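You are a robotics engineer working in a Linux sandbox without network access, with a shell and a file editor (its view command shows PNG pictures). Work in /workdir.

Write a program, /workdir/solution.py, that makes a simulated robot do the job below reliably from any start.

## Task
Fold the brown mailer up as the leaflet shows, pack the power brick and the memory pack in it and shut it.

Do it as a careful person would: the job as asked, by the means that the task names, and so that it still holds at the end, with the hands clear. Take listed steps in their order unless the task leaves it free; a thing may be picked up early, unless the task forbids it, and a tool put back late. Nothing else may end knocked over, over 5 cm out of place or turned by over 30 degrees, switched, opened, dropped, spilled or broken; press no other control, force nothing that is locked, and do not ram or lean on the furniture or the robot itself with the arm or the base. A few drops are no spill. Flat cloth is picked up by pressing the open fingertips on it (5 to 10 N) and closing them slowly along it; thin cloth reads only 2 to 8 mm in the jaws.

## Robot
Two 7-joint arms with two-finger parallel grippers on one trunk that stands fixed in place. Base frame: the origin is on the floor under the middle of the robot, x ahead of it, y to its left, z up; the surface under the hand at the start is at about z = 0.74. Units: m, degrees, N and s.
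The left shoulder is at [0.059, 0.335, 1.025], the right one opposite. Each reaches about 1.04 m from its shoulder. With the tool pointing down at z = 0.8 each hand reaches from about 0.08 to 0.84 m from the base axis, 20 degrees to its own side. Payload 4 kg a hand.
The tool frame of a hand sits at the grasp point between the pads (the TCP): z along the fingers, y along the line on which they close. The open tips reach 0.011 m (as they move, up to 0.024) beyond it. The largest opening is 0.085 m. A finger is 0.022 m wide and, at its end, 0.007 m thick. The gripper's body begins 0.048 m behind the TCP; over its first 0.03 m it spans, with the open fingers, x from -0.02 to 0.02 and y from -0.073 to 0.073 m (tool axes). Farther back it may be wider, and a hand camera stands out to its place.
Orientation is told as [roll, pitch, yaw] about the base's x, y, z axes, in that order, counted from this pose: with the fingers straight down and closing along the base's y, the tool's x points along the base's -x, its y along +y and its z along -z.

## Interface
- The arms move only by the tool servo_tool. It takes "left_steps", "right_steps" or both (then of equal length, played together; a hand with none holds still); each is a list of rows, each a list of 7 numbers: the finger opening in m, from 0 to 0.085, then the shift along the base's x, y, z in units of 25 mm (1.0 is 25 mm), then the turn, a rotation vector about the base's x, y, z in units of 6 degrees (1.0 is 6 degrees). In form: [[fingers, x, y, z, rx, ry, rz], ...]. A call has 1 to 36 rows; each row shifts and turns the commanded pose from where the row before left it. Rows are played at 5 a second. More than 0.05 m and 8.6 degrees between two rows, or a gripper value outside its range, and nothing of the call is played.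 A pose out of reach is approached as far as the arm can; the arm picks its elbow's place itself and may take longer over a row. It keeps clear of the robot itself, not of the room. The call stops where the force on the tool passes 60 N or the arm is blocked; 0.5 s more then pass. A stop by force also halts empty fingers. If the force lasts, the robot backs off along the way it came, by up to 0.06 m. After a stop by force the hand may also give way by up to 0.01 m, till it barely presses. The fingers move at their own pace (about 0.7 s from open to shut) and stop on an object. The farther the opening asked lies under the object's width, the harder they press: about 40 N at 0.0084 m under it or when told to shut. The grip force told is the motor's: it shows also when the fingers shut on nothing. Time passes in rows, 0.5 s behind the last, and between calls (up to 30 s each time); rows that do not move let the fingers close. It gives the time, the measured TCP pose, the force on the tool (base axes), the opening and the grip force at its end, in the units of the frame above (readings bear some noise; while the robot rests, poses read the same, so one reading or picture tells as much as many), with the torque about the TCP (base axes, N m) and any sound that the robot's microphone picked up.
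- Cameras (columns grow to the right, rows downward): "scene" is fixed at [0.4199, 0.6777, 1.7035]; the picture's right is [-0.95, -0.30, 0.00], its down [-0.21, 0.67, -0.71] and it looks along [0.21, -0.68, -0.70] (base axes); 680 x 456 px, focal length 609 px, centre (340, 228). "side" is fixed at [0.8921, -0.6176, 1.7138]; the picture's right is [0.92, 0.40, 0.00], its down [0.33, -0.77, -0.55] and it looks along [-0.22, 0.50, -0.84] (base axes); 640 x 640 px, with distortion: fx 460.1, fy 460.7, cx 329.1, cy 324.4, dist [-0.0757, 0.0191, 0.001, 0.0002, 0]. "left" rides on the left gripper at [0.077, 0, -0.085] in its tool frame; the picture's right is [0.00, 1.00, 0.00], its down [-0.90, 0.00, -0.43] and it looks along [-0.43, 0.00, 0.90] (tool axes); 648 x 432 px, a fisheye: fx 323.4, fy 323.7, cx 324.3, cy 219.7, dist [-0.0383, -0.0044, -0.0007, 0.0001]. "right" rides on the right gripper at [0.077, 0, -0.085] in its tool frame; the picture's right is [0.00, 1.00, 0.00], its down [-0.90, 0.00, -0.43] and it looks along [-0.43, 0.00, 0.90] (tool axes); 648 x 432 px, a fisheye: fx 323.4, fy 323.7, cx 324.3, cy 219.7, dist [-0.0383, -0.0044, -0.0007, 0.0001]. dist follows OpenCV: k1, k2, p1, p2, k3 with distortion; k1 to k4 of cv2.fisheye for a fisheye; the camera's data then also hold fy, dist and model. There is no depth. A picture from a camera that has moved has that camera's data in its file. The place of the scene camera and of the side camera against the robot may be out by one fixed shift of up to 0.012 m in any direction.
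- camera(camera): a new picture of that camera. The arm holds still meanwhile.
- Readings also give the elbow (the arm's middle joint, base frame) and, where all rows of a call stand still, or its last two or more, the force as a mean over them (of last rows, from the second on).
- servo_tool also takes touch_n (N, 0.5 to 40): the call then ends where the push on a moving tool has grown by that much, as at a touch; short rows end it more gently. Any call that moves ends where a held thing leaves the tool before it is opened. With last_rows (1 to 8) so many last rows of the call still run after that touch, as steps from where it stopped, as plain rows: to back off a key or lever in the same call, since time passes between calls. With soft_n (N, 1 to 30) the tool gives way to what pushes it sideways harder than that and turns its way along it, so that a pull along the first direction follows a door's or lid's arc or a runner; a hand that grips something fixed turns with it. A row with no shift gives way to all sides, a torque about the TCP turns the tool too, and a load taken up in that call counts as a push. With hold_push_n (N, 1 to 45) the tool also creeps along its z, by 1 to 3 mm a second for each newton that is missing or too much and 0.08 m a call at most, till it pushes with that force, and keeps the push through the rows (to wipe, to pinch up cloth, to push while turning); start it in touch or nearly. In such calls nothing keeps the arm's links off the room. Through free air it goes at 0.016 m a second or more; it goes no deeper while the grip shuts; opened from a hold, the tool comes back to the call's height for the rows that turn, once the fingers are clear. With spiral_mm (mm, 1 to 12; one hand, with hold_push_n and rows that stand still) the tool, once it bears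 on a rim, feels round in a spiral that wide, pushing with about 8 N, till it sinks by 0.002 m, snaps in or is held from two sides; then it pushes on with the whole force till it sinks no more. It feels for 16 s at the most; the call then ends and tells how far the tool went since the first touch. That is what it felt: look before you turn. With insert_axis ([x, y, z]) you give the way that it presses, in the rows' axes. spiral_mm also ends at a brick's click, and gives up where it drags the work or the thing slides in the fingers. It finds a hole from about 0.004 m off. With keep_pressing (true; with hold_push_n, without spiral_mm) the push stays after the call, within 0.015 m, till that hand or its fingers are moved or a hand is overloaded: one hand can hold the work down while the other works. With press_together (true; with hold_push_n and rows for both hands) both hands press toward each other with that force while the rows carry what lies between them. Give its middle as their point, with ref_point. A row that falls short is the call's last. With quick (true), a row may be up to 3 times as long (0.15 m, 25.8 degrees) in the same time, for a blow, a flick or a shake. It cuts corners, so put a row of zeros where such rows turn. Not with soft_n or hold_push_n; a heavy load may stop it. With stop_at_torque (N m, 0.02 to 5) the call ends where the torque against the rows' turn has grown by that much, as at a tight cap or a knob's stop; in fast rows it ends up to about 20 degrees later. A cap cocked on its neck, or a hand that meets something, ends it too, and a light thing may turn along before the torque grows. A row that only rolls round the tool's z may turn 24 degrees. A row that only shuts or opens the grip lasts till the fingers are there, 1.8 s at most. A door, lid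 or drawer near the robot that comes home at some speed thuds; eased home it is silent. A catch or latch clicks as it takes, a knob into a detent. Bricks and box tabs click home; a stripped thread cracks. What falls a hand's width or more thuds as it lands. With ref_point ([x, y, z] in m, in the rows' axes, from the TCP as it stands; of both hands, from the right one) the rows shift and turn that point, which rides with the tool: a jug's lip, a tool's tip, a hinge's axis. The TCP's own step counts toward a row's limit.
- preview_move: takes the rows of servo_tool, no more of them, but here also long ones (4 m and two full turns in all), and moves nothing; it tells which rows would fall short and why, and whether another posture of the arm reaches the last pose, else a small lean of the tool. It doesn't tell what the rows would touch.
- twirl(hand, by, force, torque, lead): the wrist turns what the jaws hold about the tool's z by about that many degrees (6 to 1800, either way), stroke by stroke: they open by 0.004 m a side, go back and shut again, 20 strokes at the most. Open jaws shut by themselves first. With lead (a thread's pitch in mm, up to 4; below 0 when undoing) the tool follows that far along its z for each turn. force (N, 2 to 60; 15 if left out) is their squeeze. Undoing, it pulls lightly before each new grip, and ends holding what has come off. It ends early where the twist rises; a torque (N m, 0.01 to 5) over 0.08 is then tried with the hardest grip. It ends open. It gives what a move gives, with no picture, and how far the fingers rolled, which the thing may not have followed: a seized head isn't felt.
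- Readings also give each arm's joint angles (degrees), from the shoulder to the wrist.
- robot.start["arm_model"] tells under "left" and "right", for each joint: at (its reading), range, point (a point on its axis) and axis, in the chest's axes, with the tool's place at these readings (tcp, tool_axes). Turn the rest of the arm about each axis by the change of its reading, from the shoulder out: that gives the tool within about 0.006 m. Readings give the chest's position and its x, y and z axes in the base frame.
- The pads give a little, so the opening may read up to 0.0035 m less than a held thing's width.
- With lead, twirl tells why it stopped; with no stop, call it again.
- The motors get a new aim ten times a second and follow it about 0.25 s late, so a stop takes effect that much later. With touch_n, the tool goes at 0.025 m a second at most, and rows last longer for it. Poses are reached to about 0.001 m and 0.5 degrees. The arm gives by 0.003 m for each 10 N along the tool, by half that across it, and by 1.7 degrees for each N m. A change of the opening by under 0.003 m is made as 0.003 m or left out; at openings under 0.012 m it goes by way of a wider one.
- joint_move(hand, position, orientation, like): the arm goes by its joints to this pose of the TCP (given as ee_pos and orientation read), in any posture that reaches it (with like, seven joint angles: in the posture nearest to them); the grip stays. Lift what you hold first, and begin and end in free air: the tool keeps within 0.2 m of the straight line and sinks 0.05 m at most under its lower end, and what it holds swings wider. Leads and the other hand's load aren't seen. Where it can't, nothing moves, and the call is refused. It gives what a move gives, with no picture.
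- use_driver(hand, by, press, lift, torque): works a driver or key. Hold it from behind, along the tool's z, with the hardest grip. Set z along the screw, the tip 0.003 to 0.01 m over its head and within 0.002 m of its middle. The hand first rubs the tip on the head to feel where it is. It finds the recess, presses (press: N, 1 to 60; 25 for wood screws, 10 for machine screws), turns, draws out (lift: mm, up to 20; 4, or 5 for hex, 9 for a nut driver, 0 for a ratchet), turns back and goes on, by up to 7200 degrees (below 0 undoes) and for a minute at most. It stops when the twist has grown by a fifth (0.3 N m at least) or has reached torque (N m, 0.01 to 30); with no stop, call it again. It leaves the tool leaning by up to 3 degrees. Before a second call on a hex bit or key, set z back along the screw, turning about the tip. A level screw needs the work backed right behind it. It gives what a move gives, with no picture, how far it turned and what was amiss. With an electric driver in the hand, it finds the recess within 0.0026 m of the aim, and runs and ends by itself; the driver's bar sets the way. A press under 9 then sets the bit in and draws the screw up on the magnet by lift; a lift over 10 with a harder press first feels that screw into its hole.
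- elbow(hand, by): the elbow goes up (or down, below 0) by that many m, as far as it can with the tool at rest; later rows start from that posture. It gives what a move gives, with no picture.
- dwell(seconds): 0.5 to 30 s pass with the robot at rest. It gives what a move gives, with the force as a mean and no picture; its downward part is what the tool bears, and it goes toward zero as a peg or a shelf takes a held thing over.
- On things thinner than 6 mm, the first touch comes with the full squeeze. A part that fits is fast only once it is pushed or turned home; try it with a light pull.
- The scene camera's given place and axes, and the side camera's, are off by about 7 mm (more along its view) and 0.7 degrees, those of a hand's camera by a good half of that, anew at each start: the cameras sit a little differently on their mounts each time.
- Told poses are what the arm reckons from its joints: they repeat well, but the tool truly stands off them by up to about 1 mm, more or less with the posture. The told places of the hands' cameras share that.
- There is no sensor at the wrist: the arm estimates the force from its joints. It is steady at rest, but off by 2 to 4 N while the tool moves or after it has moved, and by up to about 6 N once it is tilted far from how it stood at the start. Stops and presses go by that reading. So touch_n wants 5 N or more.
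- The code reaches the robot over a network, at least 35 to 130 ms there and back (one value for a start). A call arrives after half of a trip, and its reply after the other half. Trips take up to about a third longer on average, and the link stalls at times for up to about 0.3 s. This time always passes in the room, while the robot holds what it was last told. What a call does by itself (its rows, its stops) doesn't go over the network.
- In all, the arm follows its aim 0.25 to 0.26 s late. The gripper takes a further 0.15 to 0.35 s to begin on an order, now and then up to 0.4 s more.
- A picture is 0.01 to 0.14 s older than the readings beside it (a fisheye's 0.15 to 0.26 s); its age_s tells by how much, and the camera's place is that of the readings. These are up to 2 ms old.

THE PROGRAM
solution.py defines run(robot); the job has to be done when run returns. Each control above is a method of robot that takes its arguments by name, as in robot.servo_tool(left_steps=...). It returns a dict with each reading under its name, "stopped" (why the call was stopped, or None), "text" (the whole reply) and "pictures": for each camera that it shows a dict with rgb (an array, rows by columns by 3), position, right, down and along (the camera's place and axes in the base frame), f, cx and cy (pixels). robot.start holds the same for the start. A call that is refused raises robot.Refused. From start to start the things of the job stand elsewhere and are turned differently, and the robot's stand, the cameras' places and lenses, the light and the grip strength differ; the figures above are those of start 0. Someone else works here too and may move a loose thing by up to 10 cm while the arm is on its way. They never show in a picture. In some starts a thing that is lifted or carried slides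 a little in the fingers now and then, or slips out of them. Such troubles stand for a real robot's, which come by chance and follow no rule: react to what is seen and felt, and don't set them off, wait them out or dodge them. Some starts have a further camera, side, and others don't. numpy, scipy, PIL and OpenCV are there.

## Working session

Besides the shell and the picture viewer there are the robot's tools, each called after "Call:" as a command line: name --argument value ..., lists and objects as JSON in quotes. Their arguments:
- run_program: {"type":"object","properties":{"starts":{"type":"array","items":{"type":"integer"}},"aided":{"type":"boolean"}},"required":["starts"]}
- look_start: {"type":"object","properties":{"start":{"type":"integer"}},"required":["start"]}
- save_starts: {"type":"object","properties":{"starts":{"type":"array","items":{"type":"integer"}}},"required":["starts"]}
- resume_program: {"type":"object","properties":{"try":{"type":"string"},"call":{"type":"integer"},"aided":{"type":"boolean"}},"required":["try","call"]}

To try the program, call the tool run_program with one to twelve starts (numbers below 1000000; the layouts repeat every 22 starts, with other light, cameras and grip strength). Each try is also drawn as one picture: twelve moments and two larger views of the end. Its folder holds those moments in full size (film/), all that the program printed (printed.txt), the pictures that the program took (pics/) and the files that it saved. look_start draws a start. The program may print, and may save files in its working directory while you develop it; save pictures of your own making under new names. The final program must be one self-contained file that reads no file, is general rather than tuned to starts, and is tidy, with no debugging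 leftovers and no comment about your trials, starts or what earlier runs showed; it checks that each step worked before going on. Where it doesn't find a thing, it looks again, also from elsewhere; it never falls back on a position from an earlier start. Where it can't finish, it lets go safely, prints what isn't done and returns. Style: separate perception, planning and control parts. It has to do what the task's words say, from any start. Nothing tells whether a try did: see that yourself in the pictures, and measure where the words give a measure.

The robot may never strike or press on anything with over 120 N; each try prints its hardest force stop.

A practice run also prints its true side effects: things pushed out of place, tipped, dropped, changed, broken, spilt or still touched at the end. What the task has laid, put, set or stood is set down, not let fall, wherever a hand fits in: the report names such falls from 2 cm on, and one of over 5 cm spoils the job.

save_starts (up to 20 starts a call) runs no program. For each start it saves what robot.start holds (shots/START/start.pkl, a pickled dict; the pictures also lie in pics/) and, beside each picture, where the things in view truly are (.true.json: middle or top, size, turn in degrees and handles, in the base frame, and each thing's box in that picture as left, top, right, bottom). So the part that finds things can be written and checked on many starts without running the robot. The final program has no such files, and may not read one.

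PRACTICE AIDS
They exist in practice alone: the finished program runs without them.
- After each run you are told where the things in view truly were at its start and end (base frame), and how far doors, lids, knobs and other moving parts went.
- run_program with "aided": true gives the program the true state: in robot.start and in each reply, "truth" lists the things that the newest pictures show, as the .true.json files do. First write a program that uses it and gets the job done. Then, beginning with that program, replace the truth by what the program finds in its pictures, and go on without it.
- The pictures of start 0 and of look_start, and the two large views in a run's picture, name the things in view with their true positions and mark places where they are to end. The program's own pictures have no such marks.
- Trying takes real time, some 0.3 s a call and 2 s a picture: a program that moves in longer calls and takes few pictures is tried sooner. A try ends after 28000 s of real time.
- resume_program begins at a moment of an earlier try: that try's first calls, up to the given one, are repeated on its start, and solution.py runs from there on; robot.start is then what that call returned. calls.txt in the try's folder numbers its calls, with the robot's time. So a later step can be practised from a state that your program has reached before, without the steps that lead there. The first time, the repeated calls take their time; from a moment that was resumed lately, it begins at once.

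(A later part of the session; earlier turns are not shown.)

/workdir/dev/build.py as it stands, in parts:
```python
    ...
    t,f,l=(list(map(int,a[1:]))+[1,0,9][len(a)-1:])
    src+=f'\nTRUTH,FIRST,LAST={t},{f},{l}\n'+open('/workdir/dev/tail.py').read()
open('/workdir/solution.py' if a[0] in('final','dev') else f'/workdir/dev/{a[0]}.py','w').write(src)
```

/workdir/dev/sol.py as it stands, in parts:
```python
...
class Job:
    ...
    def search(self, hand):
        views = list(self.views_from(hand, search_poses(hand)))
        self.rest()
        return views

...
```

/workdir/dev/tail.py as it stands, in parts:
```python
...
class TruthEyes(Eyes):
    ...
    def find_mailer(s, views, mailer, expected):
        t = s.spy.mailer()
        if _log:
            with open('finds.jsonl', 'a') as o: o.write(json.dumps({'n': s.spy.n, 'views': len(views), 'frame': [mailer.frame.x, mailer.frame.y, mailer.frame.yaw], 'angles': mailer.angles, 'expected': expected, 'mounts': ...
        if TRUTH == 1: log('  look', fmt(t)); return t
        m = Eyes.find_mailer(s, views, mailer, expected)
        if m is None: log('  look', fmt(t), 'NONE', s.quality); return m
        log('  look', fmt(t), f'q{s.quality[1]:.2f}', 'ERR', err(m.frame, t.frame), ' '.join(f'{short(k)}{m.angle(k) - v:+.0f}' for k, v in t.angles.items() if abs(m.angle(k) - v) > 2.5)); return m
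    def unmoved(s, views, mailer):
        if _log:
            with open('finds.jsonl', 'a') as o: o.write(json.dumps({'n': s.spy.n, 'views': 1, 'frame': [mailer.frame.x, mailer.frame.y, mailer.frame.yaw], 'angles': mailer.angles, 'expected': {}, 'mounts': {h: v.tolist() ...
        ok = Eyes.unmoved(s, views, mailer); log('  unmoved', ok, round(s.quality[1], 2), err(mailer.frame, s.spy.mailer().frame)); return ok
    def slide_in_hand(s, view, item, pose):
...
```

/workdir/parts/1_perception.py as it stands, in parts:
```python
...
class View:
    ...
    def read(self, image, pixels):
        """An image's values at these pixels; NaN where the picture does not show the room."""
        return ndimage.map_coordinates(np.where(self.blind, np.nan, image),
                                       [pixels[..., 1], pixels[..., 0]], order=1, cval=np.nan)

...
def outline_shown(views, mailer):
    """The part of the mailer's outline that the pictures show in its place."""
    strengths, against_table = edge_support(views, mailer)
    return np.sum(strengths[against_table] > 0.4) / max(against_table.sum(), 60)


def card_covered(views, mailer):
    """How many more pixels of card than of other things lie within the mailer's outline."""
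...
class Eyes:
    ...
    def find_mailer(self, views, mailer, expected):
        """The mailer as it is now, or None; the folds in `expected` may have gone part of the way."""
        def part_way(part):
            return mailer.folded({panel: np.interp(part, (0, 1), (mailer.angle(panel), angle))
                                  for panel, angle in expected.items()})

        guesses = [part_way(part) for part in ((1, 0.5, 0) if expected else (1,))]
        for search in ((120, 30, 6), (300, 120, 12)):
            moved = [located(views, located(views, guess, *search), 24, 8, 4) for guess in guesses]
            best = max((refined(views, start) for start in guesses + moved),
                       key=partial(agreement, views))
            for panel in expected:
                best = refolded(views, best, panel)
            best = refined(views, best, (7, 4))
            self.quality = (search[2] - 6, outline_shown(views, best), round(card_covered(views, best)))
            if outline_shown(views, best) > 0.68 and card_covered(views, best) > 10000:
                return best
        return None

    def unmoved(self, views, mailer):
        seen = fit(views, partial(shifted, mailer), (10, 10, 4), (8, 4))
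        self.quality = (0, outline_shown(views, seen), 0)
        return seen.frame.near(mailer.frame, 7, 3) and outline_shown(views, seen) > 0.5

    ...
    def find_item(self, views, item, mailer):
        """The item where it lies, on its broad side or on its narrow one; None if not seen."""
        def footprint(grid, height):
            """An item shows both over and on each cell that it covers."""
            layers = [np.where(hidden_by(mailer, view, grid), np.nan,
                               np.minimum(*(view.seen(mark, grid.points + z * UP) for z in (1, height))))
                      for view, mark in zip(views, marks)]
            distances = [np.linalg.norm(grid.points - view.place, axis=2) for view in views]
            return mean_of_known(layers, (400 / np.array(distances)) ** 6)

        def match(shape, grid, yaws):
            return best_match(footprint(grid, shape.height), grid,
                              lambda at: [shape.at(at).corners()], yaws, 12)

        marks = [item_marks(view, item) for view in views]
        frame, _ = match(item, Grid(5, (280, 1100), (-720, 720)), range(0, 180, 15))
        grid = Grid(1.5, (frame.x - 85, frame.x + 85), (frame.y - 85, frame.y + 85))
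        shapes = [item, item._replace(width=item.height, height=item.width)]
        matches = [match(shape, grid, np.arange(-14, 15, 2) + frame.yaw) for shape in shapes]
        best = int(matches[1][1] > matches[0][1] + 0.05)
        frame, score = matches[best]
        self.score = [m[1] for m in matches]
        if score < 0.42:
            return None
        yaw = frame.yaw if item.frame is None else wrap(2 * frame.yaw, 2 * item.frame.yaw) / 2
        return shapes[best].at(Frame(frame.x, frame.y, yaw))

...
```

```bash
cd /workdir && sed -n 361,704p parts/2_planning.py
```

```text
    frame, x = mailer.frame, 28

    def lifting(angle):
        lean = np.interp(angle, (30, 90), (35, 45))
        if angle < 90 - lean:
            point = on_panel("front", {"front": angle}, x, -129.4, -1.4)
            point = point + 22 * np.array([0, sin(lean), -cos(lean)])
        else:
            radius = np.interp(angle, (50, 100), (46, 50))
            point = on_panel("front", {"front": angle}, x, -61.4 - radius, -1.4)
        return frame.tip(point, frame.attitude(270, lean), edge=-11)

    start = 40 if mailer.angle("front") > HALF_RAISED else -6
    outside = lifting(start).shifted(frame.vector([0, -22, 0]))
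    return [*hold_down(mailer, "left", -28, 32, frame.attitude(180, 15)), Look("right"),
            travel("right", outside.raised(150), outside.raised(50), outside),
            move("right", *map(lifting, np.linspace(start, 140, 22)), stride=10), Wait(5),
            move("right", *map(lifting, np.linspace(140, 62, 9)), stride=15),
            move("right", lifting(62).backed(40).raised(70)), Release("left", 130)]


def wall_grip(mailer, hand, radius=42, opening=0.0, lift=0.0, tilt=0.0, pivot=245):
    """Jaws astride the front wall; `tilt` tips the mailer up about a line `pivot` to its side."""
    frame, angle = mailer.frame, mailer.angle("front")
    tipping = rotation(frame.vector([0, -tilt, 0]))
    edge = frame.point([-pivot * np.sign(tilt), 0, 0])
    point = frame.point(on_panel("front", mailer.angles, 0, -61.4 - radius))
    attitude = frame.attitude(outward(hand), 90 - angle, 270)
    return Pose(edge + tipping @ (point - edge) + lift * UP, tipping @ attitude, opening)


def take_wall(mailer, hand):
    return [travel(hand, wall_grip(mailer, hand, 200, 45), wall_grip(mailer, hand, 125, 45)),
            move(hand, wall_grip(mailer, hand, opening=45), stride=20),
            move(hand, wall_grip(mailer, hand), settle=4), Gripped(hand, 1, 7)]


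def leave_wall(mailer, hand):
    return [move(hand, wall_grip(mailer, hand), stride=10, turn=3),
            move(hand, wall_grip(mailer, hand, opening=45), settle=3),
            move(hand, wall_grip(mailer, hand, 125, 45))]


def plan_carry(mailer, goal):
    """Slide and turn the mailer by its front wall."""
    way = [mailer.at(mailer.frame.toward(goal, part)) for part in np.linspace(0, 1, 7)]
    return [*take_wall(mailer, "right"),
            move("right", *[wall_grip(on_way, "right", lift=1.5) for on_way in way],
                 stride=20, turn=5, settle=1),
            *leave_wall(way[-1], "right"), move("right", wall_grip(way[-1], "right", 200, 45))]


SCOOP_LEAN = 55
SCOOP_HEIGHT = 1.5 + 22 * sin(SCOOP_LEAN)


def plan_back_wall(mailer):
    """The right hand tips the lid up, the left finger gets under the flap and swings it over."""
    frame = mailer.frame
    attitude = frame.attitude(270, SCOOP_LEAN, 90)

    def scoop(y, z):
        return frame.tip((40, y, z), attitude, edge=11)

    def swinging(angle):
        x, y, depth = scheduled([(5, 40, 289, 26), (50, -40, 275, 36)], angle)
        return against(frame, attitude, *outer_face("flap", {"back": angle}, x, y), depth)

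    tipped = wall_grip(mailer, "right", lift=2, tilt=15)
    return [*take_wall(mailer, "right"), move("right", tipped, turn=5),
            travel("left", scoop(345, 170), scoop(345, 60)),
            move("left", scoop(340, SCOOP_HEIGHT), scoop(289, SCOOP_HEIGHT), stride=20),
            *leave_wall(mailer, "right"),
            *hold_down(mailer, "right", -142, -20, frame.attitude(180, 48), above=90),
            move("left", *map(swinging, np.linspace(8, 146, 20)), stride=30), Wait(5),
            move("left", *map(swinging, np.linspace(146, 62, 11)), stride=35),
            move("left", swinging(62).backed(70)), Release("right", 130)]


EAR_ATTITUDES = {
    "back": [(0, 180, 54, 4), (45, 180, 54, 0), (90, 180, 50, -5), (120, 180, 30, -35),
             (150, 180, 30, -60)],
    "front": [(0, 90, 36, -14), (45, 80, 38, -5), (90, 65, 38, 0), (120, 55, 25, 0),
              (150, 70, 8, 0)],
}


EAR_SQUARE = 72


def plan_ears(mailer, hand, overfold=150):
    """One finger sweeps the ears on its side inward, far enough for them to rest square."""
    frame, side, other = mailer.frame, SIDE[hand], OTHER[hand]
    steps = [*hold_down(mailer, other, -55 * side, -5, frame.attitude(outward(other), 18)),
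             Look(hand)]
    for wall, end in (("back", 1), ("front", -1)):
        ear = f"{hand} {wall} ear"
        if mailer.angle(ear) >= EAR_SQUARE:
            continue

        def sweeping(angle, gap=0):
            y = end * (61.4 + np.interp(angle, (0, 90), (15, 18)))
            point, normal = outer_face(ear, {**mailer.angles, ear: angle}, 145 * side, y)
            heading, lean, toward = scheduled(EAR_ATTITUDES[wall], angle)
            attitude = frame.attitude(outward(hand, heading), lean, outward(hand, toward))
            return against(frame, attitude, point + gap * normal, normal)

        behind = sweeping(0, 20)
        steps += [travel(hand, behind.shifted(frame.vector([50 * side, 0, 75])),
                         behind.shifted(frame.vector([30 * side, 0, 20])), behind),
                  move(hand, *map(sweeping, np.linspace(0, overfold, 17)), stride=12), Wait(4),
                  move(hand, *map(sweeping, np.linspace(overfold, 70, 9)), stride=15),
                  move(hand, sweeping(70).backed(100))]
    return steps + [Release(other, 130)]


def plan_outer_wall(mailer, hand):
    """The other hand tips this side up, and a finger gets under it and raises it."""
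    frame, side, other = mailer.frame, SIDE[hand], OTHER[hand]
    attitude = frame.attitude(outward(other), SCOOP_LEAN, outward(hand))
    pivot = 103 if mailer.angle(f"{other} outer") > 20 else 245

    def scoop(x, z):
        return frame.tip((side * x, 0, z), attitude, edge=11)

    def raising(angle):
        x, depth = scheduled([(7, 224, 26), (50, 215, 36)], angle)
        face = outer_face(f"{hand} inner", {f"{hand} outer": angle}, side * x, 0)
        return against(frame, attitude, *face, depth)

    tipped = wall_grip(mailer, other, lift=2, tilt=side * np.degrees(55 / (245 + pivot)),
                       pivot=pivot)
    return [*take_wall(mailer, other), move(other, tipped, turn=5),
            travel(hand, scoop(285, 120), scoop(275, 60)),
            move(hand, scoop(270, SCOOP_HEIGHT), scoop(224, SCOOP_HEIGHT), stride=20),
            move(other, wall_grip(mailer, other), stride=10, turn=3),
            *leave_wall(mailer.folded({"front": 89}), other),
            *hold_down(mailer, other, 10 * side, -5, frame.attitude(outward(other), 8), above=120),
            move(hand, *map(raising, np.linspace(10, 92, 13)), stride=25), Wait(4),
            move(hand, *map(raising, np.linspace(92, 36, 7)), stride=30),
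            move(hand, raising(36).backed(60)), Release(other, 130)]


def on_ears(mailer, hand, walls=(91, 91), inset=22, depth=11):
    """Two fingertips on the ears of one side, `inset` from front and back wall at these angles."""
    fore = on_panel("front", {"front": walls[0]}, 0, -126.4, inset)[1:]
    rear = on_panel("back", {"back": walls[1]}, 0, 126.4, inset)[1:]
    y, z = (rear + fore) / 2
    attitude = mailer.frame.attitude(outward(hand), bearing(rear - fore), 270)
    opening = min(85, np.linalg.norm(rear - fore) - 14)
    return mailer.frame.tip((101 * SIDE[hand], y - 1, z - depth), attitude, opening)


def plan_brace(mailer, hand):
    """Bear on the ears of one side and so draw front and back wall upright.

    The first pull eases the folds, so that the second can land on the ears' level parts.
    """
    at = partial(on_ears, mailer, hand)

    def pull(start, inset):
        return [travel(hand, at(start, inset, -12), settle=4),
                move(hand, at(start, inset), stride=6, settle=2), Landed(hand),
                *[move(hand, at(walls, inset), settle=1)
                  for walls in np.linspace(start, (91, 91), 6)[1:]]]

    start = (mailer.angle("front"), mailer.angle("back"))
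    return [travel(hand, at(start, 29, -50)), *pull(start, 29), Wait(5),
            move(hand, at(inset=29, depth=-15), stride=8), *pull((80, 80), 22)]


def plan_inner_wall(mailer, hand):
    """Open jaws roll the inner wall over the ears and pinch it home; a press seats its tabs."""
    frame, side, other = mailer.frame, SIDE[hand], OTHER[hand]

    def jaws(x, z, opening, lean=0.0):
        """The inner finger's gripping edge at (x, z)."""
        middle = (side * (x + opening / 2 * cos(lean)), -8, z - opening / 2 * sin(lean))
        return frame.tip(middle, frame.attitude(270, lean, outward(hand)), opening)

    def knuckling(x, z, lean):
        """The back of the inner finger at (x, z)."""
        return jaws(x + 7 * cos(lean), z - 7 * sin(lean), 56, lean)

    def behind_wall(angle, length):
        """While the wall lies flatter than the finger, its far edge bears on the finger."""
        slope = max(angle, 68)
        return (103.3 + length * cos(angle) - 20 * cos(slope) + 1.4 * sin(angle),
                1.4 + length * sin(angle) - 20 * sin(slope) - 1.4 * cos(angle))

    def raising(angle):
        return knuckling(*behind_wall(angle, 142), 22)

    def tipping(angle):
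        radius = np.interp(angle, (0, 90), (52, 50))
        return knuckling(103.3 - radius * sin(angle) + 1.4 * cos(angle),
                         69.4 + radius * cos(angle) + 1.4 * sin(angle),
                         np.interp(angle, (0, 75), (22, 6)))

    def shoving(angle):
        """The outer finger raises a wall that is bent already; the bent part is between the jaws."""
        x, z = behind_wall(angle, 71)
        return jaws(x - 85 * cos(22), z + 85 * sin(22), 85, 22)

    def lowering(angle):
        radius = np.interp(angle, (12, 24, 36, 48, 56, 62, 68), (40, 41, 43, 46, 50, 55, 59))
        x = 96.4 - radius * cos(angle) - 1.4 * sin(angle)
        z = 68.4 - radius * sin(angle) + 1.4 * cos(angle)
        opening = min(56, np.interp(angle, (0, 60), (114, 105.5)) - x)
        return jaws(x, z, opening, np.interp(angle, (0, 50), (6, 0)))

    def pinching(opening):
        return jaws(104.7 - max(opening, 10), 13, max(opening, 10)).opened(opening)

    def seating(z):
        return frame.tip((97 * side, -8, z), frame.attitude(270))

    def brace(depth):
        """Front and back wall need play while the top of the side wall passes between them."""
        pose = on_ears(mailer, other, depth=depth)
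        return [move(other, pose, stride=5, settle=2)] if leaning else []

    outer = mailer.angle(f"{hand} outer")
    leaning = min(mailer.angle("front"), mailer.angle("back")) < 85
    holding = hold_down(mailer, other, -58 * side, -8, frame.attitude(outward(other), 7))
    if mailer.angle(f"{hand} top") + mailer.angle(f"{hand} inner") < 60:
        start = min(60, outer - 5)
        steps = [*holding, Look(hand),
                 travel(hand, raising(start).shifted(frame.vector([30 * side, 0, 80])),
                        raising(start).shifted(frame.vector([15 * side, 0, 5]))),
                 move(hand, *map(raising, np.linspace(start, 90, 6)),
                      *map(tipping, range(15, 76, 15)), stride=12, settle=1),
                 move(hand, tipping(75).shifted(frame.vector([3 * side, 0, 0])), settle=1),
                 *([Release(other, 100), *plan_brace(mailer, other)] if leaning else []), *brace(-1),
                 move(hand, tipping(90), *map(lowering, (12, 24, 36)), stride=6, settle=1)]
    else:
        start = outer - 6
        steps = [*(plan_brace(mailer, other) if leaning else [*holding, Look(hand)]), *brace(3),
                 travel(hand, shoving(start).backed(110), shoving(start).backed(60), settle=3),
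                 move(hand, *map(shoving, np.linspace(start, 90, 7)), stride=10, settle=1),
                 move(hand, jaws(53, 76, 56, 20), settle=3),
                 move(hand, *map(lowering, (12, 24, 36)), stride=6, settle=1)]
    clear = pinching(0).opened(76)
    return steps + [
        *brace(6), move(hand, *map(lowering, (48, 56, 62)), stride=6),
        move(hand, lowering(68), stride=6, settle=1),
        move(hand, *[pinching(opening) for opening in np.repeat((26, 21, 16, 11, 0), 2)], settle=3),
        move(hand, clear, settle=5), move(hand, clear.backed(140)),
        travel(hand, seating(160), settle=4), travel(hand, seating(76)),
        move(hand, seating(62), seating(56), stride=5, settle=3), move(hand, seating(130)),
        Release(other, 130)]


WING_ATTITUDES = [(0, 90, 35, 10), (45, 60, 35, -10), (90, 10, 35, -40), (130, -20, 38, -65),
                  (165, -20, 42, -80)]


def plan_wing(mailer, hand):
    """One finger sweeps a wing of the standing lid inward, far enough for it to rest square."""
    frame, side, other = mailer.frame, SIDE[hand], OTHER[hand]
    wing = f"{hand} wing"
    overfold = 163 if mailer.angle(wing) < 70 else 167

    def sweeping(angle, gap=0):
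        x = side * (92.2 + np.interp(angle, (90, 165), (42, 46)))
        point, normal = outer_face(wing, {**mailer.angles, wing: angle}, x, 181.5)
        heading, lean, toward = scheduled(WING_ATTITUDES, angle)
        attitude = frame.attitude(outward(hand, heading), lean, outward(hand, toward))
        return against(frame, attitude, point + gap * normal, normal, 14)

    start = max(0, min(60, mailer.angle(wing) - 20))
    behind = sweeping(start, 15)
    holding = frame.attitude(outward(other), 20, outward(other, -25))
    return [*hold_down(mailer, other, -55 * side, -63, holding, z=69.4, above=90), Look(hand),
            travel(hand, behind.shifted(frame.vector([80 * side, 0, 50])),
                   behind.shifted(frame.vector([40 * side, 0, 0])), behind),
            move(hand, *map(sweeping, np.linspace(start, overfold, 17)), stride=12), Wait(4),
            move(hand, *map(sweeping, np.linspace(overfold, 72, 9)), stride=15),
            move(hand, sweeping(72).backed(100)), Release(other, 100)]


def hold_side_wall(mailer):
    attitude = mailer.frame.attitude(180, 24)
    return [*hold_down(mailer, "left", -109.6, -15, attitude, z=68.5, above=70), Look("right")]


def plan_flap(mailer):
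    """A fingertip on the flap's free edge buckles it forward while the lid stays up."""
    frame, lid = mailer.frame, mailer.angle("lid")

    def on_edge(lean_of_lid, angle, z):
        angles = {**mailer.angles, "lid": lid + lean_of_lid, "flap": angle}
        point = on_panel("flap", angles, 15, 310.5, np.interp(angle, (12, 45), (1.4, -1.4)))
        attitude = frame.attitude(270, np.interp(angle, (0, 108), (12, 18)))
        return frame.tip(point + z * UP, attitude, edge=np.interp(angle, (0, 108), (0, -1)))

    start = mailer.angle("flap")
    buckling = [(5, 4, -4), (3, 12, -8), (2, 18, -11), (1, 26, -12), (0, 40, -7), (0, 55, -3),
                (0, 70, -2), (0, 85, -2), (0, 97, -2), (0, 108, -2)]
    if start > 12:
        buckling = [(0, angle, -3) for angle in np.linspace(start, 108, 9)]
    over = on_edge(0, start, 22)
    return [*hold_side_wall(mailer),
            travel("right", over.shifted(frame.vector([115, -70, 8])), over, on_edge(0, start, 8)),
            move("right", on_edge(0, start, -3), stride=4, settle=1),
            move("right", *[on_edge(*place) for place in buckling], stride=4), Wait(3),
            move("right", *[on_edge(0, angle, 1) for angle in np.linspace(108, 52, 6)], stride=10),
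            move("right", on_edge(0, 52, 1).backed(40)), Release("left", 100)]


def plan_lid(mailer, opening=50, radius=37):
    """The front finger keeps the flap tucked while the rear one brings the lid down."""
    frame = mailer.frame

    def across(lean):
        return np.array([0, cos(lean), sin(lean)])

    def front_finger_at(point, lean):
        return frame.tip(point + across(lean) * opening / 2, frame.attitude(0, lean, 270), opening)

    def on_flap(lid, flap, gap=0):
        lean = np.interp(lid, (10, 68), (8, 25))
        point, normal = outer_face("flap", {"back": 90, "lid": lid, "flap": flap}, 0, 249 + radius)
        return front_finger_at(point + normal * (gap + max(0, 7 * across(lean) @ normal)), lean)

    def on_lid(y, z, lean):
        return front_finger_at([0, y, z] - opening * across(lean), lean)

    lid, flap = mailer.angle("lid") + mailer.angle("back") - 90, mailer.angle("flap") - 5
    above = on_flap(lid, flap, 25)
    _, edge_y, edge_z = on_panel("flap", mailer.angles, 0, 310.5)
    if edge_y > -66 and edge_z < 60:
        tucking = [travel("right", on_lid(-34, 190, 12), on_lid(-34, 115, 12))]
    else:
        tucking = [
            travel("right", above.shifted(frame.vector([115, -50, 25])),
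                   above.shifted(frame.vector([0, -25, 15])), above, on_flap(lid, flap, 6)),
            move("right", *[on_flap(lid, angle) for angle in np.linspace(flap, 105, 5)],
                 *[on_flap(angle, 111) for angle in np.linspace(min(lid + 6, 55), 63, 9)],
                 on_flap(68, 108), stride=6, settle=1),
            move("right", on_lid(-18, 96, 22), on_lid(-30, 93, 16), stride=6)]
    return [*hold_side_wall(mailer), *tucking,
            move("right", on_lid(-34, 82, 12), on_lid(-36, 66, 8), stride=6), Wait(4),
            move("right", on_lid(-36, 90, 8), on_lid(-36, 190, 8), stride=20), Release("left", 100)]
```

```bash
cd /workdir && cat parts/3_items.py parts/4_control.py
```

```text
# ======================================================================================
# Planning: the things to be packed
# ======================================================================================

class FreeRoom:
    """Distances on the table top from a set of outlines."""

    CELL, CORNER, SHAPE = 5.0, np.array([0.0, -900.0]), (260, 360)

    def __init__(self, outlines):
        free = np.ones(self.SHAPE, np.uint8)
        for outline in outlines:
            cv2.fillPoly(free, [np.rint(self.cells(outline)[:, ::-1]).astype(np.int32)], 0)
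        self.distances = self.CELL * ndimage.distance_transform_edt(free)

    def cells(self, points):
        return (np.asarray(points)[:, :2] - self.CORNER) / self.CELL

    def at(self, points):
        return ndimage.map_coordinates(self.distances, self.cells(points).T, order=1, mode="nearest")

    def around(self, item):
        corners = item.corners()
        return self.at(np.linspace(corners, np.roll(corners, 1, 0), 8).reshape(-1, 3)).min()


def room_for_hand(poses, mailer, items):
    """The least gap that a hand on these poses keeps to the mailer and the items."""
    obstacles = [item._replace(length=part * item.length, width=item.width * side)
                 .corners(item.height)
                 for item in items for part in np.linspace(0, 1, 12) for side in np.linspace(0, 1, 6)]
    for mask, turn, shift in zip(PANEL_MASKS, *placements(mailer)):
        obstacles.append(BLANK_GRID.points[::3, ::3, :2][mask[::3, ::3]] @ turn[:, :2].T + shift)
    spheres = np.vstack([hand_spheres(pose) for pose in poses])
    return np.min(cKDTree(np.vstack(obstacles)).query(spheres[:, :3])[0] - spheres[:, 3])


def folding_ground(slide_frames, table):
    """Outlines of all that the mailer and the low hands will pass over."""
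    edge, sideways, work = overhang_frame(table), sideways_frame(table), work_frame(table)
    parts = np.linspace(0, 1, 9)
    places = [Mailer(frame, {}) for frame in slide_frames]
    places += [Mailer(edge.toward(sideways, part), {"front": 70}) for part in parts]
    places += [Mailer(sideways.toward(work, part), {"front": 70, "back": 60}) for part in parts]
    return [outline for mailer in places for outline in mailer.outlines().values()] + [
        sideways.point([(-15, 280, 0), (95, 280, 0), (95, 500, 0), (-15, 500, 0)]),
        work.point([(-450, -55, 0), (450, -55, 0), (450, 55, 0), (300, 110, 0), (-300, 110, 0),
                    (-450, 55, 0)])]


def packing_ground(table):
    return [packing_frame(table).point([(-250, -150, 0), (250, -150, 0), (250, 260, 0), (-250, 260, 0)])]


def in_box(item, mailer):
    return (np.abs(mailer.frame.local(item.frame.origin)[:2]) < (95, 55)).all()


def stowed(item, mailer):
    """Whether the item lies in the box and leaves room for the lid's wings and flap."""
    corners = mailer.frame.local(item.corners())[:, :2]
    return ((corners > (-95, -53)) & (corners < (95, 68))).all()


def hand_for(item):
    return "left" if item.frame.y > 40 else "right"


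def azimuth(hand, frame):
    return bearing(frame.origin - SHOULDER[hand])


def parking_place(item, room, table):
    """The nearest free place, with the item turned so that it is easily taken for packing."""
    hand = hand_for(item)
    spots = np.mgrid[table.front + 70:table.back - 60:10,
                     table.right + 150:table.left - 75:10].reshape(2, -1).T
    reach = np.linalg.norm(spots - SHOULDER[hand][:2], axis=1)
    cost = (np.linalg.norm(spots - item.frame.origin[:2], axis=1)
            + 40 * np.maximum(0, 80 - room.at(spots))
            + 3 * np.maximum(0, np.abs(reach - 520) - 140))
    spot = Frame(*spots[np.argmin(cost)], 0)
    place = Frame(spot.x, spot.y, azimuth(hand, spot) + 135 * SIDE[hand])
    if room.around(item.at(place)) < 10:
        raise Trouble(f"there is no room to lay the {item.name} aside")
    return place


def item_grip(item, heading, lean, support=0.0):
    """Jaws shut across the item; the wrist leans along it, to the camera's side if positive."""
    height = support + 4.6 + 11 * sin(abs(lean))
    pose = item.frame.tip((0, 0, height), item.frame.attitude(heading, lean), item.width)
    return pose.opened(item.width - 9)


def pick_up(item, hand, grip, lift, opening=80):
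    wide = grip.opened(opening)
    return [travel(hand, wide.raised(230), wide.raised(110), settle=2,
                   about=azimuth(hand, item.frame)), Look(hand),
            move(hand, wide, stride=25), move(hand, grip, settle=4),
            Gripped(hand, item.width - 5, item.width + 5), move(hand, grip.raised(lift), stride=25)]


def set_down(item, hand, grip, play):
    loose = grip.opened(item.width + play)
    return [move(hand, grip.raised(10), stride=20), move(hand, grip, stride=5, settle=1),
            move(hand, loose, settle=4), move(hand, loose.backed(130), stride=25)]


def plan_parking(item, place, heading, lean, flip):
    hand = hand_for(item)
    grip = item_grip(item.at(place), flip, lean)
    return [*pick_up(item, hand, item_grip(item, heading, lean), 40),
            travel(hand, grip.raised(40), about=azimuth(hand, place)),
            *set_down(item, hand, grip, 25)]


def plan_drawing_near(item, lean):
    """A fingertip behind an item that lies too far away to be gripped pulls it closer."""
    hand = hand_for(item)
    frame = Frame(item.frame.x, item.frame.y, azimuth(hand, item.frame))
    behind = frame.local(item.corners())[:, 0].max() + 8 + item.height * sin(lean) / cos(lean)
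    attitude = frame.attitude(90 * SIDE[hand], lean, 180)

    def at(x, z):
        return frame.tip((x, 0, z), attitude)

    return [travel(hand, at(behind - 120, 200), at(behind - 60, 110), settle=2), Look(hand),
            move(hand, at(behind, 50), at(behind, 9), stride=20),
            move(hand, at(behind - 150, 9), stride=10),
            move(hand, at(behind - 140, 9), at(behind - 140, 130))]


def plan_packing(item, mailer, x, heading, lean):
    """Lay the item in the box `x` from its middle, coming in sideways under the lid's wings."""
    hand, frame = hand_for(item), mailer.frame
    place = Frame(*frame.point((x, 8 + item.slid, 0))[:2], frame.yaw)
    grip = item_grip(item.at(place), 270, lean, CARD)

    def over(sideways, forward, z):
        return grip.shifted(frame.vector([sideways, -forward, z]))

    if in_box(item, mailer):
        return [*pick_up(item, hand, item_grip(item, heading, lean, CARD), 72, item.width + 14),
                travel(hand, over(0, 8, 72)), *set_down(item, hand, grip, 7)]
    taken, aside = item_grip(item, heading, lean), SIDE[hand] * frame.local(item.frame.origin)[0]
    beside = taken.shifted(frame.vector([SIDE[hand] * max(0, 260 - aside), 0, 0]))
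    lift = 40 if aside > 170 else 110
    return [*pick_up(item, hand, taken, lift), move(hand, beside.raised(lift)),
            travel(hand, over(260 * SIDE[hand] - x, 16, lift), settle=2), Look(hand, held=True),
            move(hand, over(190 * SIDE[hand] - x, 16, 92), over(0, 16, 92), over(0, 8, 72)),
            *set_down(item, hand, grip, 7)]


def plan_nudge(item, mailer, x):
    """A finger shifts an item in the box toward the right wall, to `x`."""
    frame, hand = mailer.frame, "right"
    start = frame.local(item.corners())[:, 0].min() - 16

    def at(x, y, z):
        return frame.tip((x, y, z), frame.attitude(270, 12))

    end = x - item.width / 2 - 7
    return [travel(hand, at(230, -40, 150), at(start, -30, 130), at(start, 4, 80)),
            move(hand, at(start, 4, 10), stride=25), move(hand, at(end, 4, 10), stride=10),
            move(hand, at(end - 5, 4, 10), at(end - 5, -30, 130))]


# ======================================================================================
# Control
# ======================================================================================

HOLDING_FORCE = 25.0
MOST_ROWS = 36
NEAREST_WALL = -540.0


class Arms:
    """Plays steps on the robot and keeps track of where each hand is told to be."""

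    def __init__(self, robot):
        self.robot, self.reading = robot, robot.start
        chest = np.array(robot.start["chest position"]), np.array(robot.start["chest axes"])
        self.models = {hand: Arm(robot.start["arm_model"][hand], *chest) for hand in HANDS}
        self.aims = {hand: self.measured(hand) for hand in HANDS}
        self.grips, self.trails, self.preloads = {}, {}, {}
        self.wall, self.clicks = NEAREST_WALL, 0

    def measured(self, hand):
        turn = Rotation.from_euler("xyz", self.reading[f"{hand}_orientation"], degrees=True)
        return Pose(1000 * np.array(self.reading[f"{hand}_ee_pos"]), turn.as_matrix() @ TOOL_DOWN,
                    1000 * self.reading[f"{hand}_gripper_width"])

    def force(self, hand):
        return np.array(self.reading[f"{hand}_contact_force"])

    def posture(self, hand):
        return np.array(self.reading[f"{hand}_joint angles"])

    def heading(self, hand):
        """The hand's heading, with the whole turns that its wrist has made."""
        aim = self.aims[hand]
        wound = bearing(wrist_from_shoulder(hand, aim)) + SIDE[hand] * self.posture(hand)[6]
        return wrap(tilt_and_heading(aim.attitude)[2], wound)

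    def anchor(self, hand):
        """Count further moves from where the hand really is."""
        self.aims[hand] = self.measured(hand).opened(self.aims[hand].opening)

    def picture(self, camera):
        return self.robot.camera(camera=camera)["pictures"][camera]

    def play(self, step):
        if isinstance(step, Move):
            self.move(step)
        elif isinstance(step, Press):
            self.press(*step)
        elif isinstance(step, Release):
            self.release(*step)
        elif isinstance(step, Gripped):
            self.grips[step.hand], self.trails[step.hand] = step, [self.aims[step.hand]]
            self.check_grips()
        elif isinstance(step, Landed):
            if self.measured(step.hand).point[2] < self.aims[step.hand].point[2] + 3:
                raise Trouble(f"the {step.hand} hand did not land on the card")
        else:
            self.reading = self.robot.dwell(seconds=step.seconds)

    def move(self, step, most_calls=24):
        """Play a Move, in as many calls as it takes."""
        rest = step
        for _ in range(most_calls):
            rows, _ = rows_of(rest, self.aims, {hand: self.heading(hand) for hand in HANDS})
            count = len(next(iter(rows.values())))
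            done = self.servo_clear_of_wall({hand: (poses + poses[-1:] * step.settle)[:MOST_ROWS]
                                             for hand, poses in rows.items()})
            if done == count + step.settle:
                break
            rest = step._replace(travel=False, paths={hand: poses[min(done, count - 1):]
                                                      for hand, poses in rows.items()})
        else:
            raise Trouble("the move keeps being cut short")
        for hand in step.paths if step.travel else ():
            self.anchor(hand)

    def servo_clear_of_wall(self, rows):
        """Play rows until the right elbow comes near the wall, then draw that elbow in."""
        poses = rows.get("right", [])
        clear = rows_clear_of_wall(self.models["right"], self.posture("right"), poses, self.wall)
        if clear == len(poses):
            return self.servo(rows)
        done = self.servo({hand: poses[:clear] for hand, poses in rows.items()}) if clear else 0
        before = self.reading["right_elbow"][1]
        self.reading = self.robot.elbow(hand="right", by=0.04)
        if self.reading["right_elbow"][1] < before + 0.003:
            raise Trouble("the right arm has no room beside the wall")
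        return done

    def servo(self, rows):
        """Play one call; tell how many rows are done."""
        steps = {}
        for hand, poses in rows.items():
            steps[f"{hand}_steps"] = [
                [float(np.clip(pose.opening, 0, 85)) / 1000,
                 *((pose.point - last.point) / 25).tolist(),
                 *(rotation_between(last.attitude, pose.attitude) / 6).tolist()]
                for last, pose in zip([self.aims[hand]] + poses, poses)]
            if poses[-1].opening != self.aims[hand].opening:
                self.grips.pop(hand, None)
        self.reading = self.robot.servo_tool(**steps)
        self.aims.update({hand: poses[-1] for hand, poses in rows.items()})
        text, stopped = self.reading["text"], self.reading["stopped"]
        last_row = re.search(r"stopped in row (\d+)", text)
        done = int(last_row.group(1)) - 1 if last_row else len(poses) - bool(stopped)
        self.clicks += str(self.reading.get("heard")).count("click")
        for hand in self.grips:
            self.trails[hand] += rows.get(hand, [])[:done]
        shortfalls = [1000 * float(metres) for metres in re.findall(r"short by ([\d.]+) m", text)]
        for hand in HANDS if stopped else rows if shortfalls else ():
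            self.anchor(hand)
        self.check_grips()
        if max(shortfalls, default=0) > 6:
            raise Trouble("a pose is out of reach")
        if stopped and "held thing left" not in stopped:
            raise Trouble(stopped)
        for hand, preload in self.preloads.items() if stopped else ():
            self.move(move(hand, self.aims[hand].shifted(preload), stride=8, settle=1))
        return done

    def check_grips(self):
        for hand, least, most in list(self.grips.values()):
            if not least <= self.measured(hand).opening <= most:
                del self.grips[hand]
                raise Trouble(f"the {hand} hand does not hold what it should")

    def press(self, hand, pose):
        idle, aim = self.force(hand), pose.raised(-8)
        self.move(move(hand, aim, stride=6, settle=2))
        for _ in range(2):
            push = self.force(hand) - idle
            aim = aim.shifted(np.r_[push[:2] / 2, (push[2] - HOLDING_FORCE) / 1.6])
            self.move(move(hand, aim, stride=5, settle=2))
            if abs(self.measured(hand).point[2] - pose.point[2]) > 8:
                raise Trouble(f"the {hand} hand did not land on the card")
        self.preloads[hand] = aim.point - self.measured(hand).point

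    def release(self, hand, height):
        self.preloads.pop(hand, None)
        pose = self.measured(hand).opened(self.aims[hand].opening)
        self.move(move(hand, pose.raised(3), pose.raised(20), stride=10))
        self.move(move(hand, pose.raised(height), stride=30))

    def take_posture(self, hand, posture, halvings=2):
        """Swing the elbow with the hand at rest; a swing that is refused is made in two halves."""
        aim = self.aims[hand]
        angles = Rotation.from_matrix(aim.attitude @ TOOL_DOWN).as_euler("xyz", degrees=True)
        try:
            self.reading = self.robot.joint_move(
                hand=hand, position=(aim.point / 1000).tolist(), orientation=angles.tolist(),
                like=np.asarray(posture, float).tolist())
            self.anchor(hand)
        except self.robot.Refused:
            if not halvings:
                raise
            for goal in ((self.posture(hand) + posture) / 2, posture):
                self.take_posture(hand, goal, halvings - 1)

    def withdraw(self):
        """Put back what is gripped and draw both hands back, one that holds down last."""
        for hand in list(self.grips):
            with suppress(Trouble):
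                self.move(move(hand, *self.trails[hand][::-1], settle=1))
        holding, self.grips, self.preloads = list(self.preloads), {}, {}
        for hand in sorted(HANDS, key=holding.__contains__):
            pose = self.measured(hand)
            if pose.point[2] < TABLE_TOP + 290:
                gripping = pose.opening > self.aims[hand].opening + 1.5
                pose = pose.opened(pose.opening + 12 * gripping)
                with suppress(Trouble):
                    self.move(move(hand, pose, settle=3))
                    self.move(move(hand, pose.backed(90), stride=20))
```

```bash
cd /workdir && cat parts/5_job.py
```

```text
# ======================================================================================
# The job
# ======================================================================================

TRIES = 3
WALLS = ("back", "front")


class Job:
    """The leaflet's steps in order; each is planned from a fresh look and checked afterward."""

    def __init__(self, robot):
        self.refused = robot.Refused
        self.arms, self.eyes = Arms(robot), Eyes()
        self.table, self.mailer, self.items, self.last_views = None, None, {}, []

    def stages(self):
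        return [("finding the blank and the two things", self.survey),
                ("sliding the blank to the table's edge", self.slide_blank),
                ("raising the front wall", self.raise_front),
                ("raising the back wall", self.raise_back),
                ("folding the ears in", self.fold_ears),
                ("rolling the side walls over the ears", self.roll_side_walls),
                ("packing the two things", self.pack),
                ("folding the lid's wings", self.fold_wings),
                ("shutting the lid", self.shut)]

    # ---- looking

    def watch_poses(self):
        middle = middle_of(self.mailer) if self.mailer else (540, 20)
        return {hand: watch_pose(hand, middle) for hand in HANDS}

    def rest(self):
        for hand, pose in self.watch_poses().items():
            self.arms.play(travel(hand, *way_out(hand, self.arms.aims[hand], self.mailer), pose,
                                  settle=2))

    def views(self, hands=HANDS):
        return [self.eyes.view(hand, self.arms.picture(hand)) for hand in hands]

    def views_from(self, hand, poses):
        """Pictures from each of the poses in turn."""
        for pose in poses:
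            self.arms.play(travel(hand, pose, settle=2))
            yield from self.views([hand])

    def search(self, hand):
        views = list(self.views_from(hand, search_poses(hand)))
        self.rest()
        return views

    def survey(self):
        self.arms.play(Move({hand: [pose] for hand, pose in self.watch_poses().items()},
                            settle=2, travel=True))
        for hand in HANDS:
            self.arms.take_posture(hand, USUAL_POSTURE)
        views = self.views()
        for hand in HANDS:
            views += self.views_from(hand, search_poses(hand))
        self.mailer = self.eyes.find_blank(views)
        if self.mailer is None:
            raise Trouble("the blank is not to be seen")
        for hand in HANDS:
            self.rest()
            views += self.views_from(hand, calibration_poses(hand, middle_of(self.mailer)))
        self.rest()
        self.mailer = self.eyes.calibrate(views, self.mailer)
        self.table = self.eyes.find_table(views, self.mailer)
        self.arms.wall = self.table.right
        self.last_views = views
        for item in ITEMS:
            self.find(item)

    def look(self, expected=None):
        """Find the mailer anew; `expected` holds the angles of panels that were worked on."""
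        self.rest()
        self.last_views = self.views()
        seen = self.eyes.find_mailer(self.last_views, self.mailer, expected or {})
        if seen is None:
            views = self.last_views + [view for hand in HANDS for view in self.search(hand)]
            seen = self.eyes.find_mailer(views, self.mailer, expected or {})
        if seen is None:
            raise Trouble("the mailer is not to be seen")
        self.mailer = seen

    def find(self, item):
        """Find an item in the last pictures, else in new ones from elsewhere."""
        views = list(self.last_views)
        seen = self.eyes.find_item(views, item, self.mailer)
        for hand in sorted(HANDS, key=lambda hand: item.frame is None or hand != hand_for(item)):
            if seen is None:
                views += self.search(hand)
                seen = self.eyes.find_item(views, item, self.mailer)
        if seen is None:
            raise Trouble(f"the {item.name} is not to be seen")
        self.items[item.name] = seen
        return seen

    # ---- acting

    def route_of(self, hand, steps):
        return route(steps, hand, self.arms.aims[hand], self.arms.heading(hand))

    def postures_for(self, steps):
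        """For each hand, the posture to take first (or None) and the margin that it leaves."""
        return {hand: choose_posture(self.arms.models[hand], hand, self.arms.posture(hand),
                                     self.route_of(hand, steps), self.table) for hand in HANDS}

    def others(self, item):
        return [other for other in self.items.values() if other.name != item.name]

    def feasible(self, steps, item):
        """Whether the arm can follow the steps, and the hand touches nothing but the item."""
        poses = self.route_of(hand_for(item), steps)
        return (room_for_hand(poses, self.mailer, self.others(item)) > 0
                and min(margin for _, margin in self.postures_for(steps).values()) > 15)

    def carry_out(self, plan, subject, look_again):
        """Play `plan(subject)`; at a Look the rest is planned anew from what is seen."""
        steps = plan(subject)
        try:
            for hand, (posture, _) in self.postures_for(steps).items():
                if posture is not None:
                    self.arms.take_posture(hand, posture)
            for index in range(len(steps)):
                if isinstance(steps[index], Look):
                    subject = look_again(steps[index], subject, self.views([steps[index].hand]))
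                    steps = plan(subject)
                else:
                    self.arms.play(steps[index])
        except (Trouble, self.refused) as trouble:
            print(f"Trying again: {trouble}")
            self.arms.withdraw()

    def check_mailer(self, _, mailer, views):
        if not self.eyes.unmoved(views, mailer):
            raise Trouble("the mailer has moved")
        return mailer

    def check_item(self, look, item, views):
        if look.held:
            slid = self.eyes.slide_in_hand(views[0], item, self.arms.measured(look.hand))
            if abs(slid) > 25:
                raise Trouble(f"the {item.name} is held too far from its middle")
            return item._replace(slid=slid)
        seen = self.eyes.find_item(views, item, self.mailer)
        if (seen is None or not seen.frame.near(item.frame, 30, 25)
                or hand_for(seen) != hand_for(item)):
            raise Trouble(f"the {item.name} has moved")
        return seen

    def work_on_mailer(self, plan, expected=None, goal=None):
        self.carry_out(plan, self.mailer, self.check_mailer)
        self.mailer = self.mailer.at(goal or self.mailer.frame)
        self.look(expected)

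    def work_on_item(self, item, plans):
        """Carry out the first of the plans that is feasible; tell if there was one."""
        plan = next((plan for plan in plans if self.feasible(plan(item), item)), None)
        if plan:
            self.carry_out(plan, item, self.check_item)
            self.look()
            self.find(item)
        return plan is not None

    def bring(self, goal, distance=25, turn=10):
        for _ in range(TRIES):
            if self.mailer.frame.near(goal, distance, turn):
                return
            self.work_on_mailer(partial(plan_carry, goal=goal), goal=goal)
        if not self.mailer.frame.near(goal, 2 * distance, 2 * turn):
            raise Trouble("the mailer could not be brought into place")

    def fold(self, plan, place, expected, least):
        """Repeat a fold until each panel in `least` stands at that angle or more."""
        for tries in range(TRIES + 1):
            if all(self.mailer.angle(panel) >= angle for panel, angle in least.items()):
                return
            if tries < TRIES:
                place()
                self.work_on_mailer(plan, expected)
        raise Trouble(f"the {' and the '.join(least)} did not stay folded")

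    # ---- the stages

    def lay_aside(self, item, ground):
        others = [other.corners() for other in self.others(item)]
        place = parking_place(item, FreeRoom(ground + others), self.table)
        plans = [partial(plan_parking, place=place, heading=heading, lean=lean, flip=flip)
                 for lean in (0, 18, -18, 32, -32) for heading in (0, 180) for flip in (0, 180)]
        plans += [partial(plan_drawing_near, lean=lean) for lean in (30, 42, 54)]
        if not self.work_on_item(item, plans):
            raise Trouble(f"the {item.name} is out of reach")

    def slide_blank(self):
        goal, strokes = overhang_frame(self.table), []
        for _ in range(14):
            arrived = overhangs(self.mailer.frame, self.table)
            if arrived or not strokes or not self.mailer.frame.near(strokes[0][1][0], 12, 4):
                strokes = [] if arrived else plan_slide(self.mailer.frame, goal, self.table)
            ground = folding_ground([frame for _, frames in strokes for frame in frames], self.table)
            room = FreeRoom(ground)
            in_the_way = [item for item in self.items.values() if room.around(item) < 20]
            if in_the_way:
                self.lay_aside(in_the_way[0], ground)
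            elif arrived:
                return
            else:
                nooks, frames = strokes.pop(0)
                self.work_on_mailer(partial(plan_stroke, nooks=nooks, frames=frames[1:]),
                                    goal=frames[-1])
                for name, item in self.items.items():
                    self.items[name] = self.eyes.find_item(self.last_views, item, self.mailer) or item
        raise Trouble("the blank did not get to the table's edge")

    def raise_front(self):
        def place():
            if self.mailer.angle("front") <= HALF_RAISED:
                self.slide_blank()

        self.fold(plan_front_wall, place, {"front": 79}, {"front": 68})

    def raise_back(self):
        self.fold(plan_back_wall, partial(self.bring, sideways_frame(self.table), 20, 6),
                  {"back": 72}, {"back": 58})

    def bring_to_work(self):
        self.bring(work_frame(self.table))

    def bring_to_packing(self):
        """A lid that is part way down leaves no room to take hold of the front wall."""
        if self.mailer.angle("lid") < 25:
            self.bring(packing_frame(self.table), 30)

    def fold_ears(self):
        for hand in HANDS[::-1]:
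            ears = [f"{hand} {wall} ear" for wall in WALLS]
            self.fold(partial(plan_ears, hand=hand), self.bring_to_work,
                      dict.fromkeys(ears, 86), dict.fromkeys(ears, EAR_SQUARE))

    def roll_side_walls(self):
        for hand in HANDS[::-1]:
            self.fold(partial(plan_outer_wall, hand=hand), self.bring_to_work,
                      {f"{hand} outer": 45, "front": 78}, {f"{hand} outer": 30})
        for hand in HANDS[::-1]:
            self.roll_side_wall(hand)

    def roll_side_wall(self, hand):
        """Both tabs should be heard to click; if not, the wall is pressed home once more."""
        plan, clicks = partial(plan_inner_wall, hand=hand), self.arms.clicks
        wall = {f"{hand} outer": 90, f"{hand} top": 92, f"{hand} inner": 87}
        expected, least = {**wall, "front": 90, "back": 90}, dict(zip(wall, (80, 65, 65)))
        self.fold(plan, self.bring_to_work, expected, least)
        if self.arms.clicks < clicks + 2:
            self.work_on_mailer(plan, expected)
            self.fold(plan, self.bring_to_work, expected, least)

    def make_room(self, item):
        """Move the box away from an item that lies too close to it, and lay the item aside."""
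        frame, gap = self.mailer.frame, self.mailer.frame.y - item.frame.y
        if abs(gap) < 230:
            self.bring(Frame(frame.x, frame.y + np.sign(gap) * min(200, 280 - abs(gap)), frame.yaw))
        self.lay_aside(self.find(item), packing_ground(self.table))

    def put_in(self, item, x):
        for tries in range(2 * TRIES + 1):
            self.bring_to_packing()
            item = self.find(item)
            inside = in_box(item, self.mailer)
            if stowed(item, self.mailer) or inside and tries >= TRIES:
                return item
            plans = [partial(plan_packing, mailer=self.mailer, x=x, heading=heading, lean=lean)
                     for lean in (18, 28) for heading in (0, 180)]
            if tries < 2 * TRIES and not self.work_on_item(item, plans) and not inside:
                self.make_room(item)
        raise Trouble(f"the {item.name} did not get into the box")

    def pack(self):
        memory = self.put_in(MEMORY, 16)
        for _ in range(TRIES):
            if self.mailer.frame.local(memory.corners())[:, 0].min() < 16:
                self.work_on_mailer(partial(plan_nudge, memory, x=49))
                memory = self.find(memory)
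        self.put_in(BRICK, -16)

    def fold_wings(self):
        for hand in HANDS[::-1]:
            self.fold(partial(plan_wing, hand=hand), self.bring_to_packing,
                      {f"{hand} wing": 91}, {f"{hand} wing": 84})

    def shut(self):
        self.fold(plan_flap, self.bring_to_packing, {"flap": 62}, {"flap": 45})
        self.fold(plan_lid, self.bring_to_packing, {"lid": 90, "flap": 90}, {"lid": 86, "flap": 72})


def run(robot):
    job = Job(robot)
    stages = job.stages()
    for index, (name, stage) in enumerate(stages):
        try:
            stage()
        except (Trouble, robot.Refused) as trouble:
            print(f"Stopped: {trouble}. Not done: {', '.join(name for name, _ in stages[index:])}.")
            with suppress(Trouble, robot.Refused):
                job.arms.withdraw()
                job.rest()
            return
    print("The mailer is folded, packed and shut.")
```

```bash
cd /workdir && cp -r parts parts_bak_078 && python - <<'E'
import re
p='parts/1_perception.py'; s=open(p).read()
s=s.replace("            self.quality = (search[2] - 6, outline_shown(views, best), round(card_covered(views, best)))\n","")
s=s.replace("        self.quality = (0, outline_shown(views, seen), 0)\n","")
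s=s.replace("        self.score = [m[1] for m in matches]\n","")
open(p,'w').write(s)
p='dev/tail.py'; s=open(p).read()
s=s.replace("'NONE', s.quality)","'NONE')").replace("f'q{s.quality[1]:.2f}'","f'q{outline_shown(views, m):.2f}'").replace("round(s.quality[1], 2), ","")
open(p,'w').write(s)
E
awk 'length>100 {print FILENAME":"FNR": "length": "$0}' parts/*.py; python -c "import pyflakes" ; python -c "import pycodestyle"; python -c "import flake8"
```

```text
parts/1_perception.py:69: 102:             wooden &= (np.abs(np.dstack([light, warmth, redness]) - usual) < (1.3, 0.07, 0.04)).all(2)
parts/1_perception.py:162: 102:     origins, rays = np.einsum("pj,pji->pi", eye - shifts, turns)[:, None], unit(targets - eye) @ turns
parts/1_perception.py:346: 102:         best = max(best, (scores[cell], Frame(*grid.points[cell][:2], yaw)), key=lambda pair: pair[0])
parts/1_perception.py:389: 102:         frame, score = best_match(evidence, grid, lambda at: list(Mailer(at, {}).outlines().values()),
parts/1_perception.py:402: 102:         return fit(views, build, np.r_[30, 30, 10, np.tile(np.repeat([3, 0.4], 3), 2)], (12, 7, 4, 4))
parts/1_perception.py:405: 102:         """The mailer as it is now, or None; the folds in `expected` may have gone part of the way."""
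parts/1_perception.py:429: 103:         wood, teal, pale = (np.array([view.seen(getattr(view, colour), grid.points) for view in views])
parts/1_perception.py:434: 102:         rows = mean_of_known(bare[over][:, :, np.abs(y) < 480].transpose(0, 2, 1).reshape(-1, len(x)))
parts/1_perception.py:447: 105:                                np.minimum(*(view.seen(mark, grid.points + z * UP) for z in (1, height))))
parts/1_perception.py:473: 103:         points = underside + reaches[:, None] * along + np.linspace(-14, 14, 9)[:, None, None] * across
parts/2_planning.py:290: 103:     clear = np.array([[frame.point(outline)[:, 0].max() < deepest for frame in row] for row in frames])
parts/2_planning.py:561: 101:         """The outer finger raises a wall that is bent already; the bent part is between the jaws."""
parts/2_planning.py:594: 101:                  *([Release(other, 100), *plan_brace(mailer, other)] if leaning else []), *brace(-1),
parts/3_items.py:22: 101:         return ndimage.map_coordinates(self.distances, self.cells(points).T, order=1, mode="nearest")
parts/3_items.py:33: 102:                  for item in items for part in np.linspace(0, 1, 12) for side in np.linspace(0, 1, 6)]
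parts/3_items.py:54: 105:     return [packing_frame(table).point([(-250, -150, 0), (250, -150, 0), (250, 260, 0), (-250, 260, 0)])]
parts/5_job.py:204: 101:             ground = folding_ground([frame for _, frames in strokes for frame in frames], self.table)
parts/5_job.py:216: 102:                     self.items[name] = self.eyes.find_item(self.last_views, item, self.mailer) or itemTraceback (most recent call last):
  File "<string>", line 1, in <module>
    import pyflakes
ModuleNotFoundError: No module named 'pyflakes'
Traceback (most recent call last):
  File "<string>", line 1, in <module>
    import pycodestyle
ModuleNotFoundError: No module named 'pycodestyle'
Traceback (most recent call last):
  File "<string>", line 1, in <module>
    import flake8
ModuleNotFoundError: No module named 'flake8'
```

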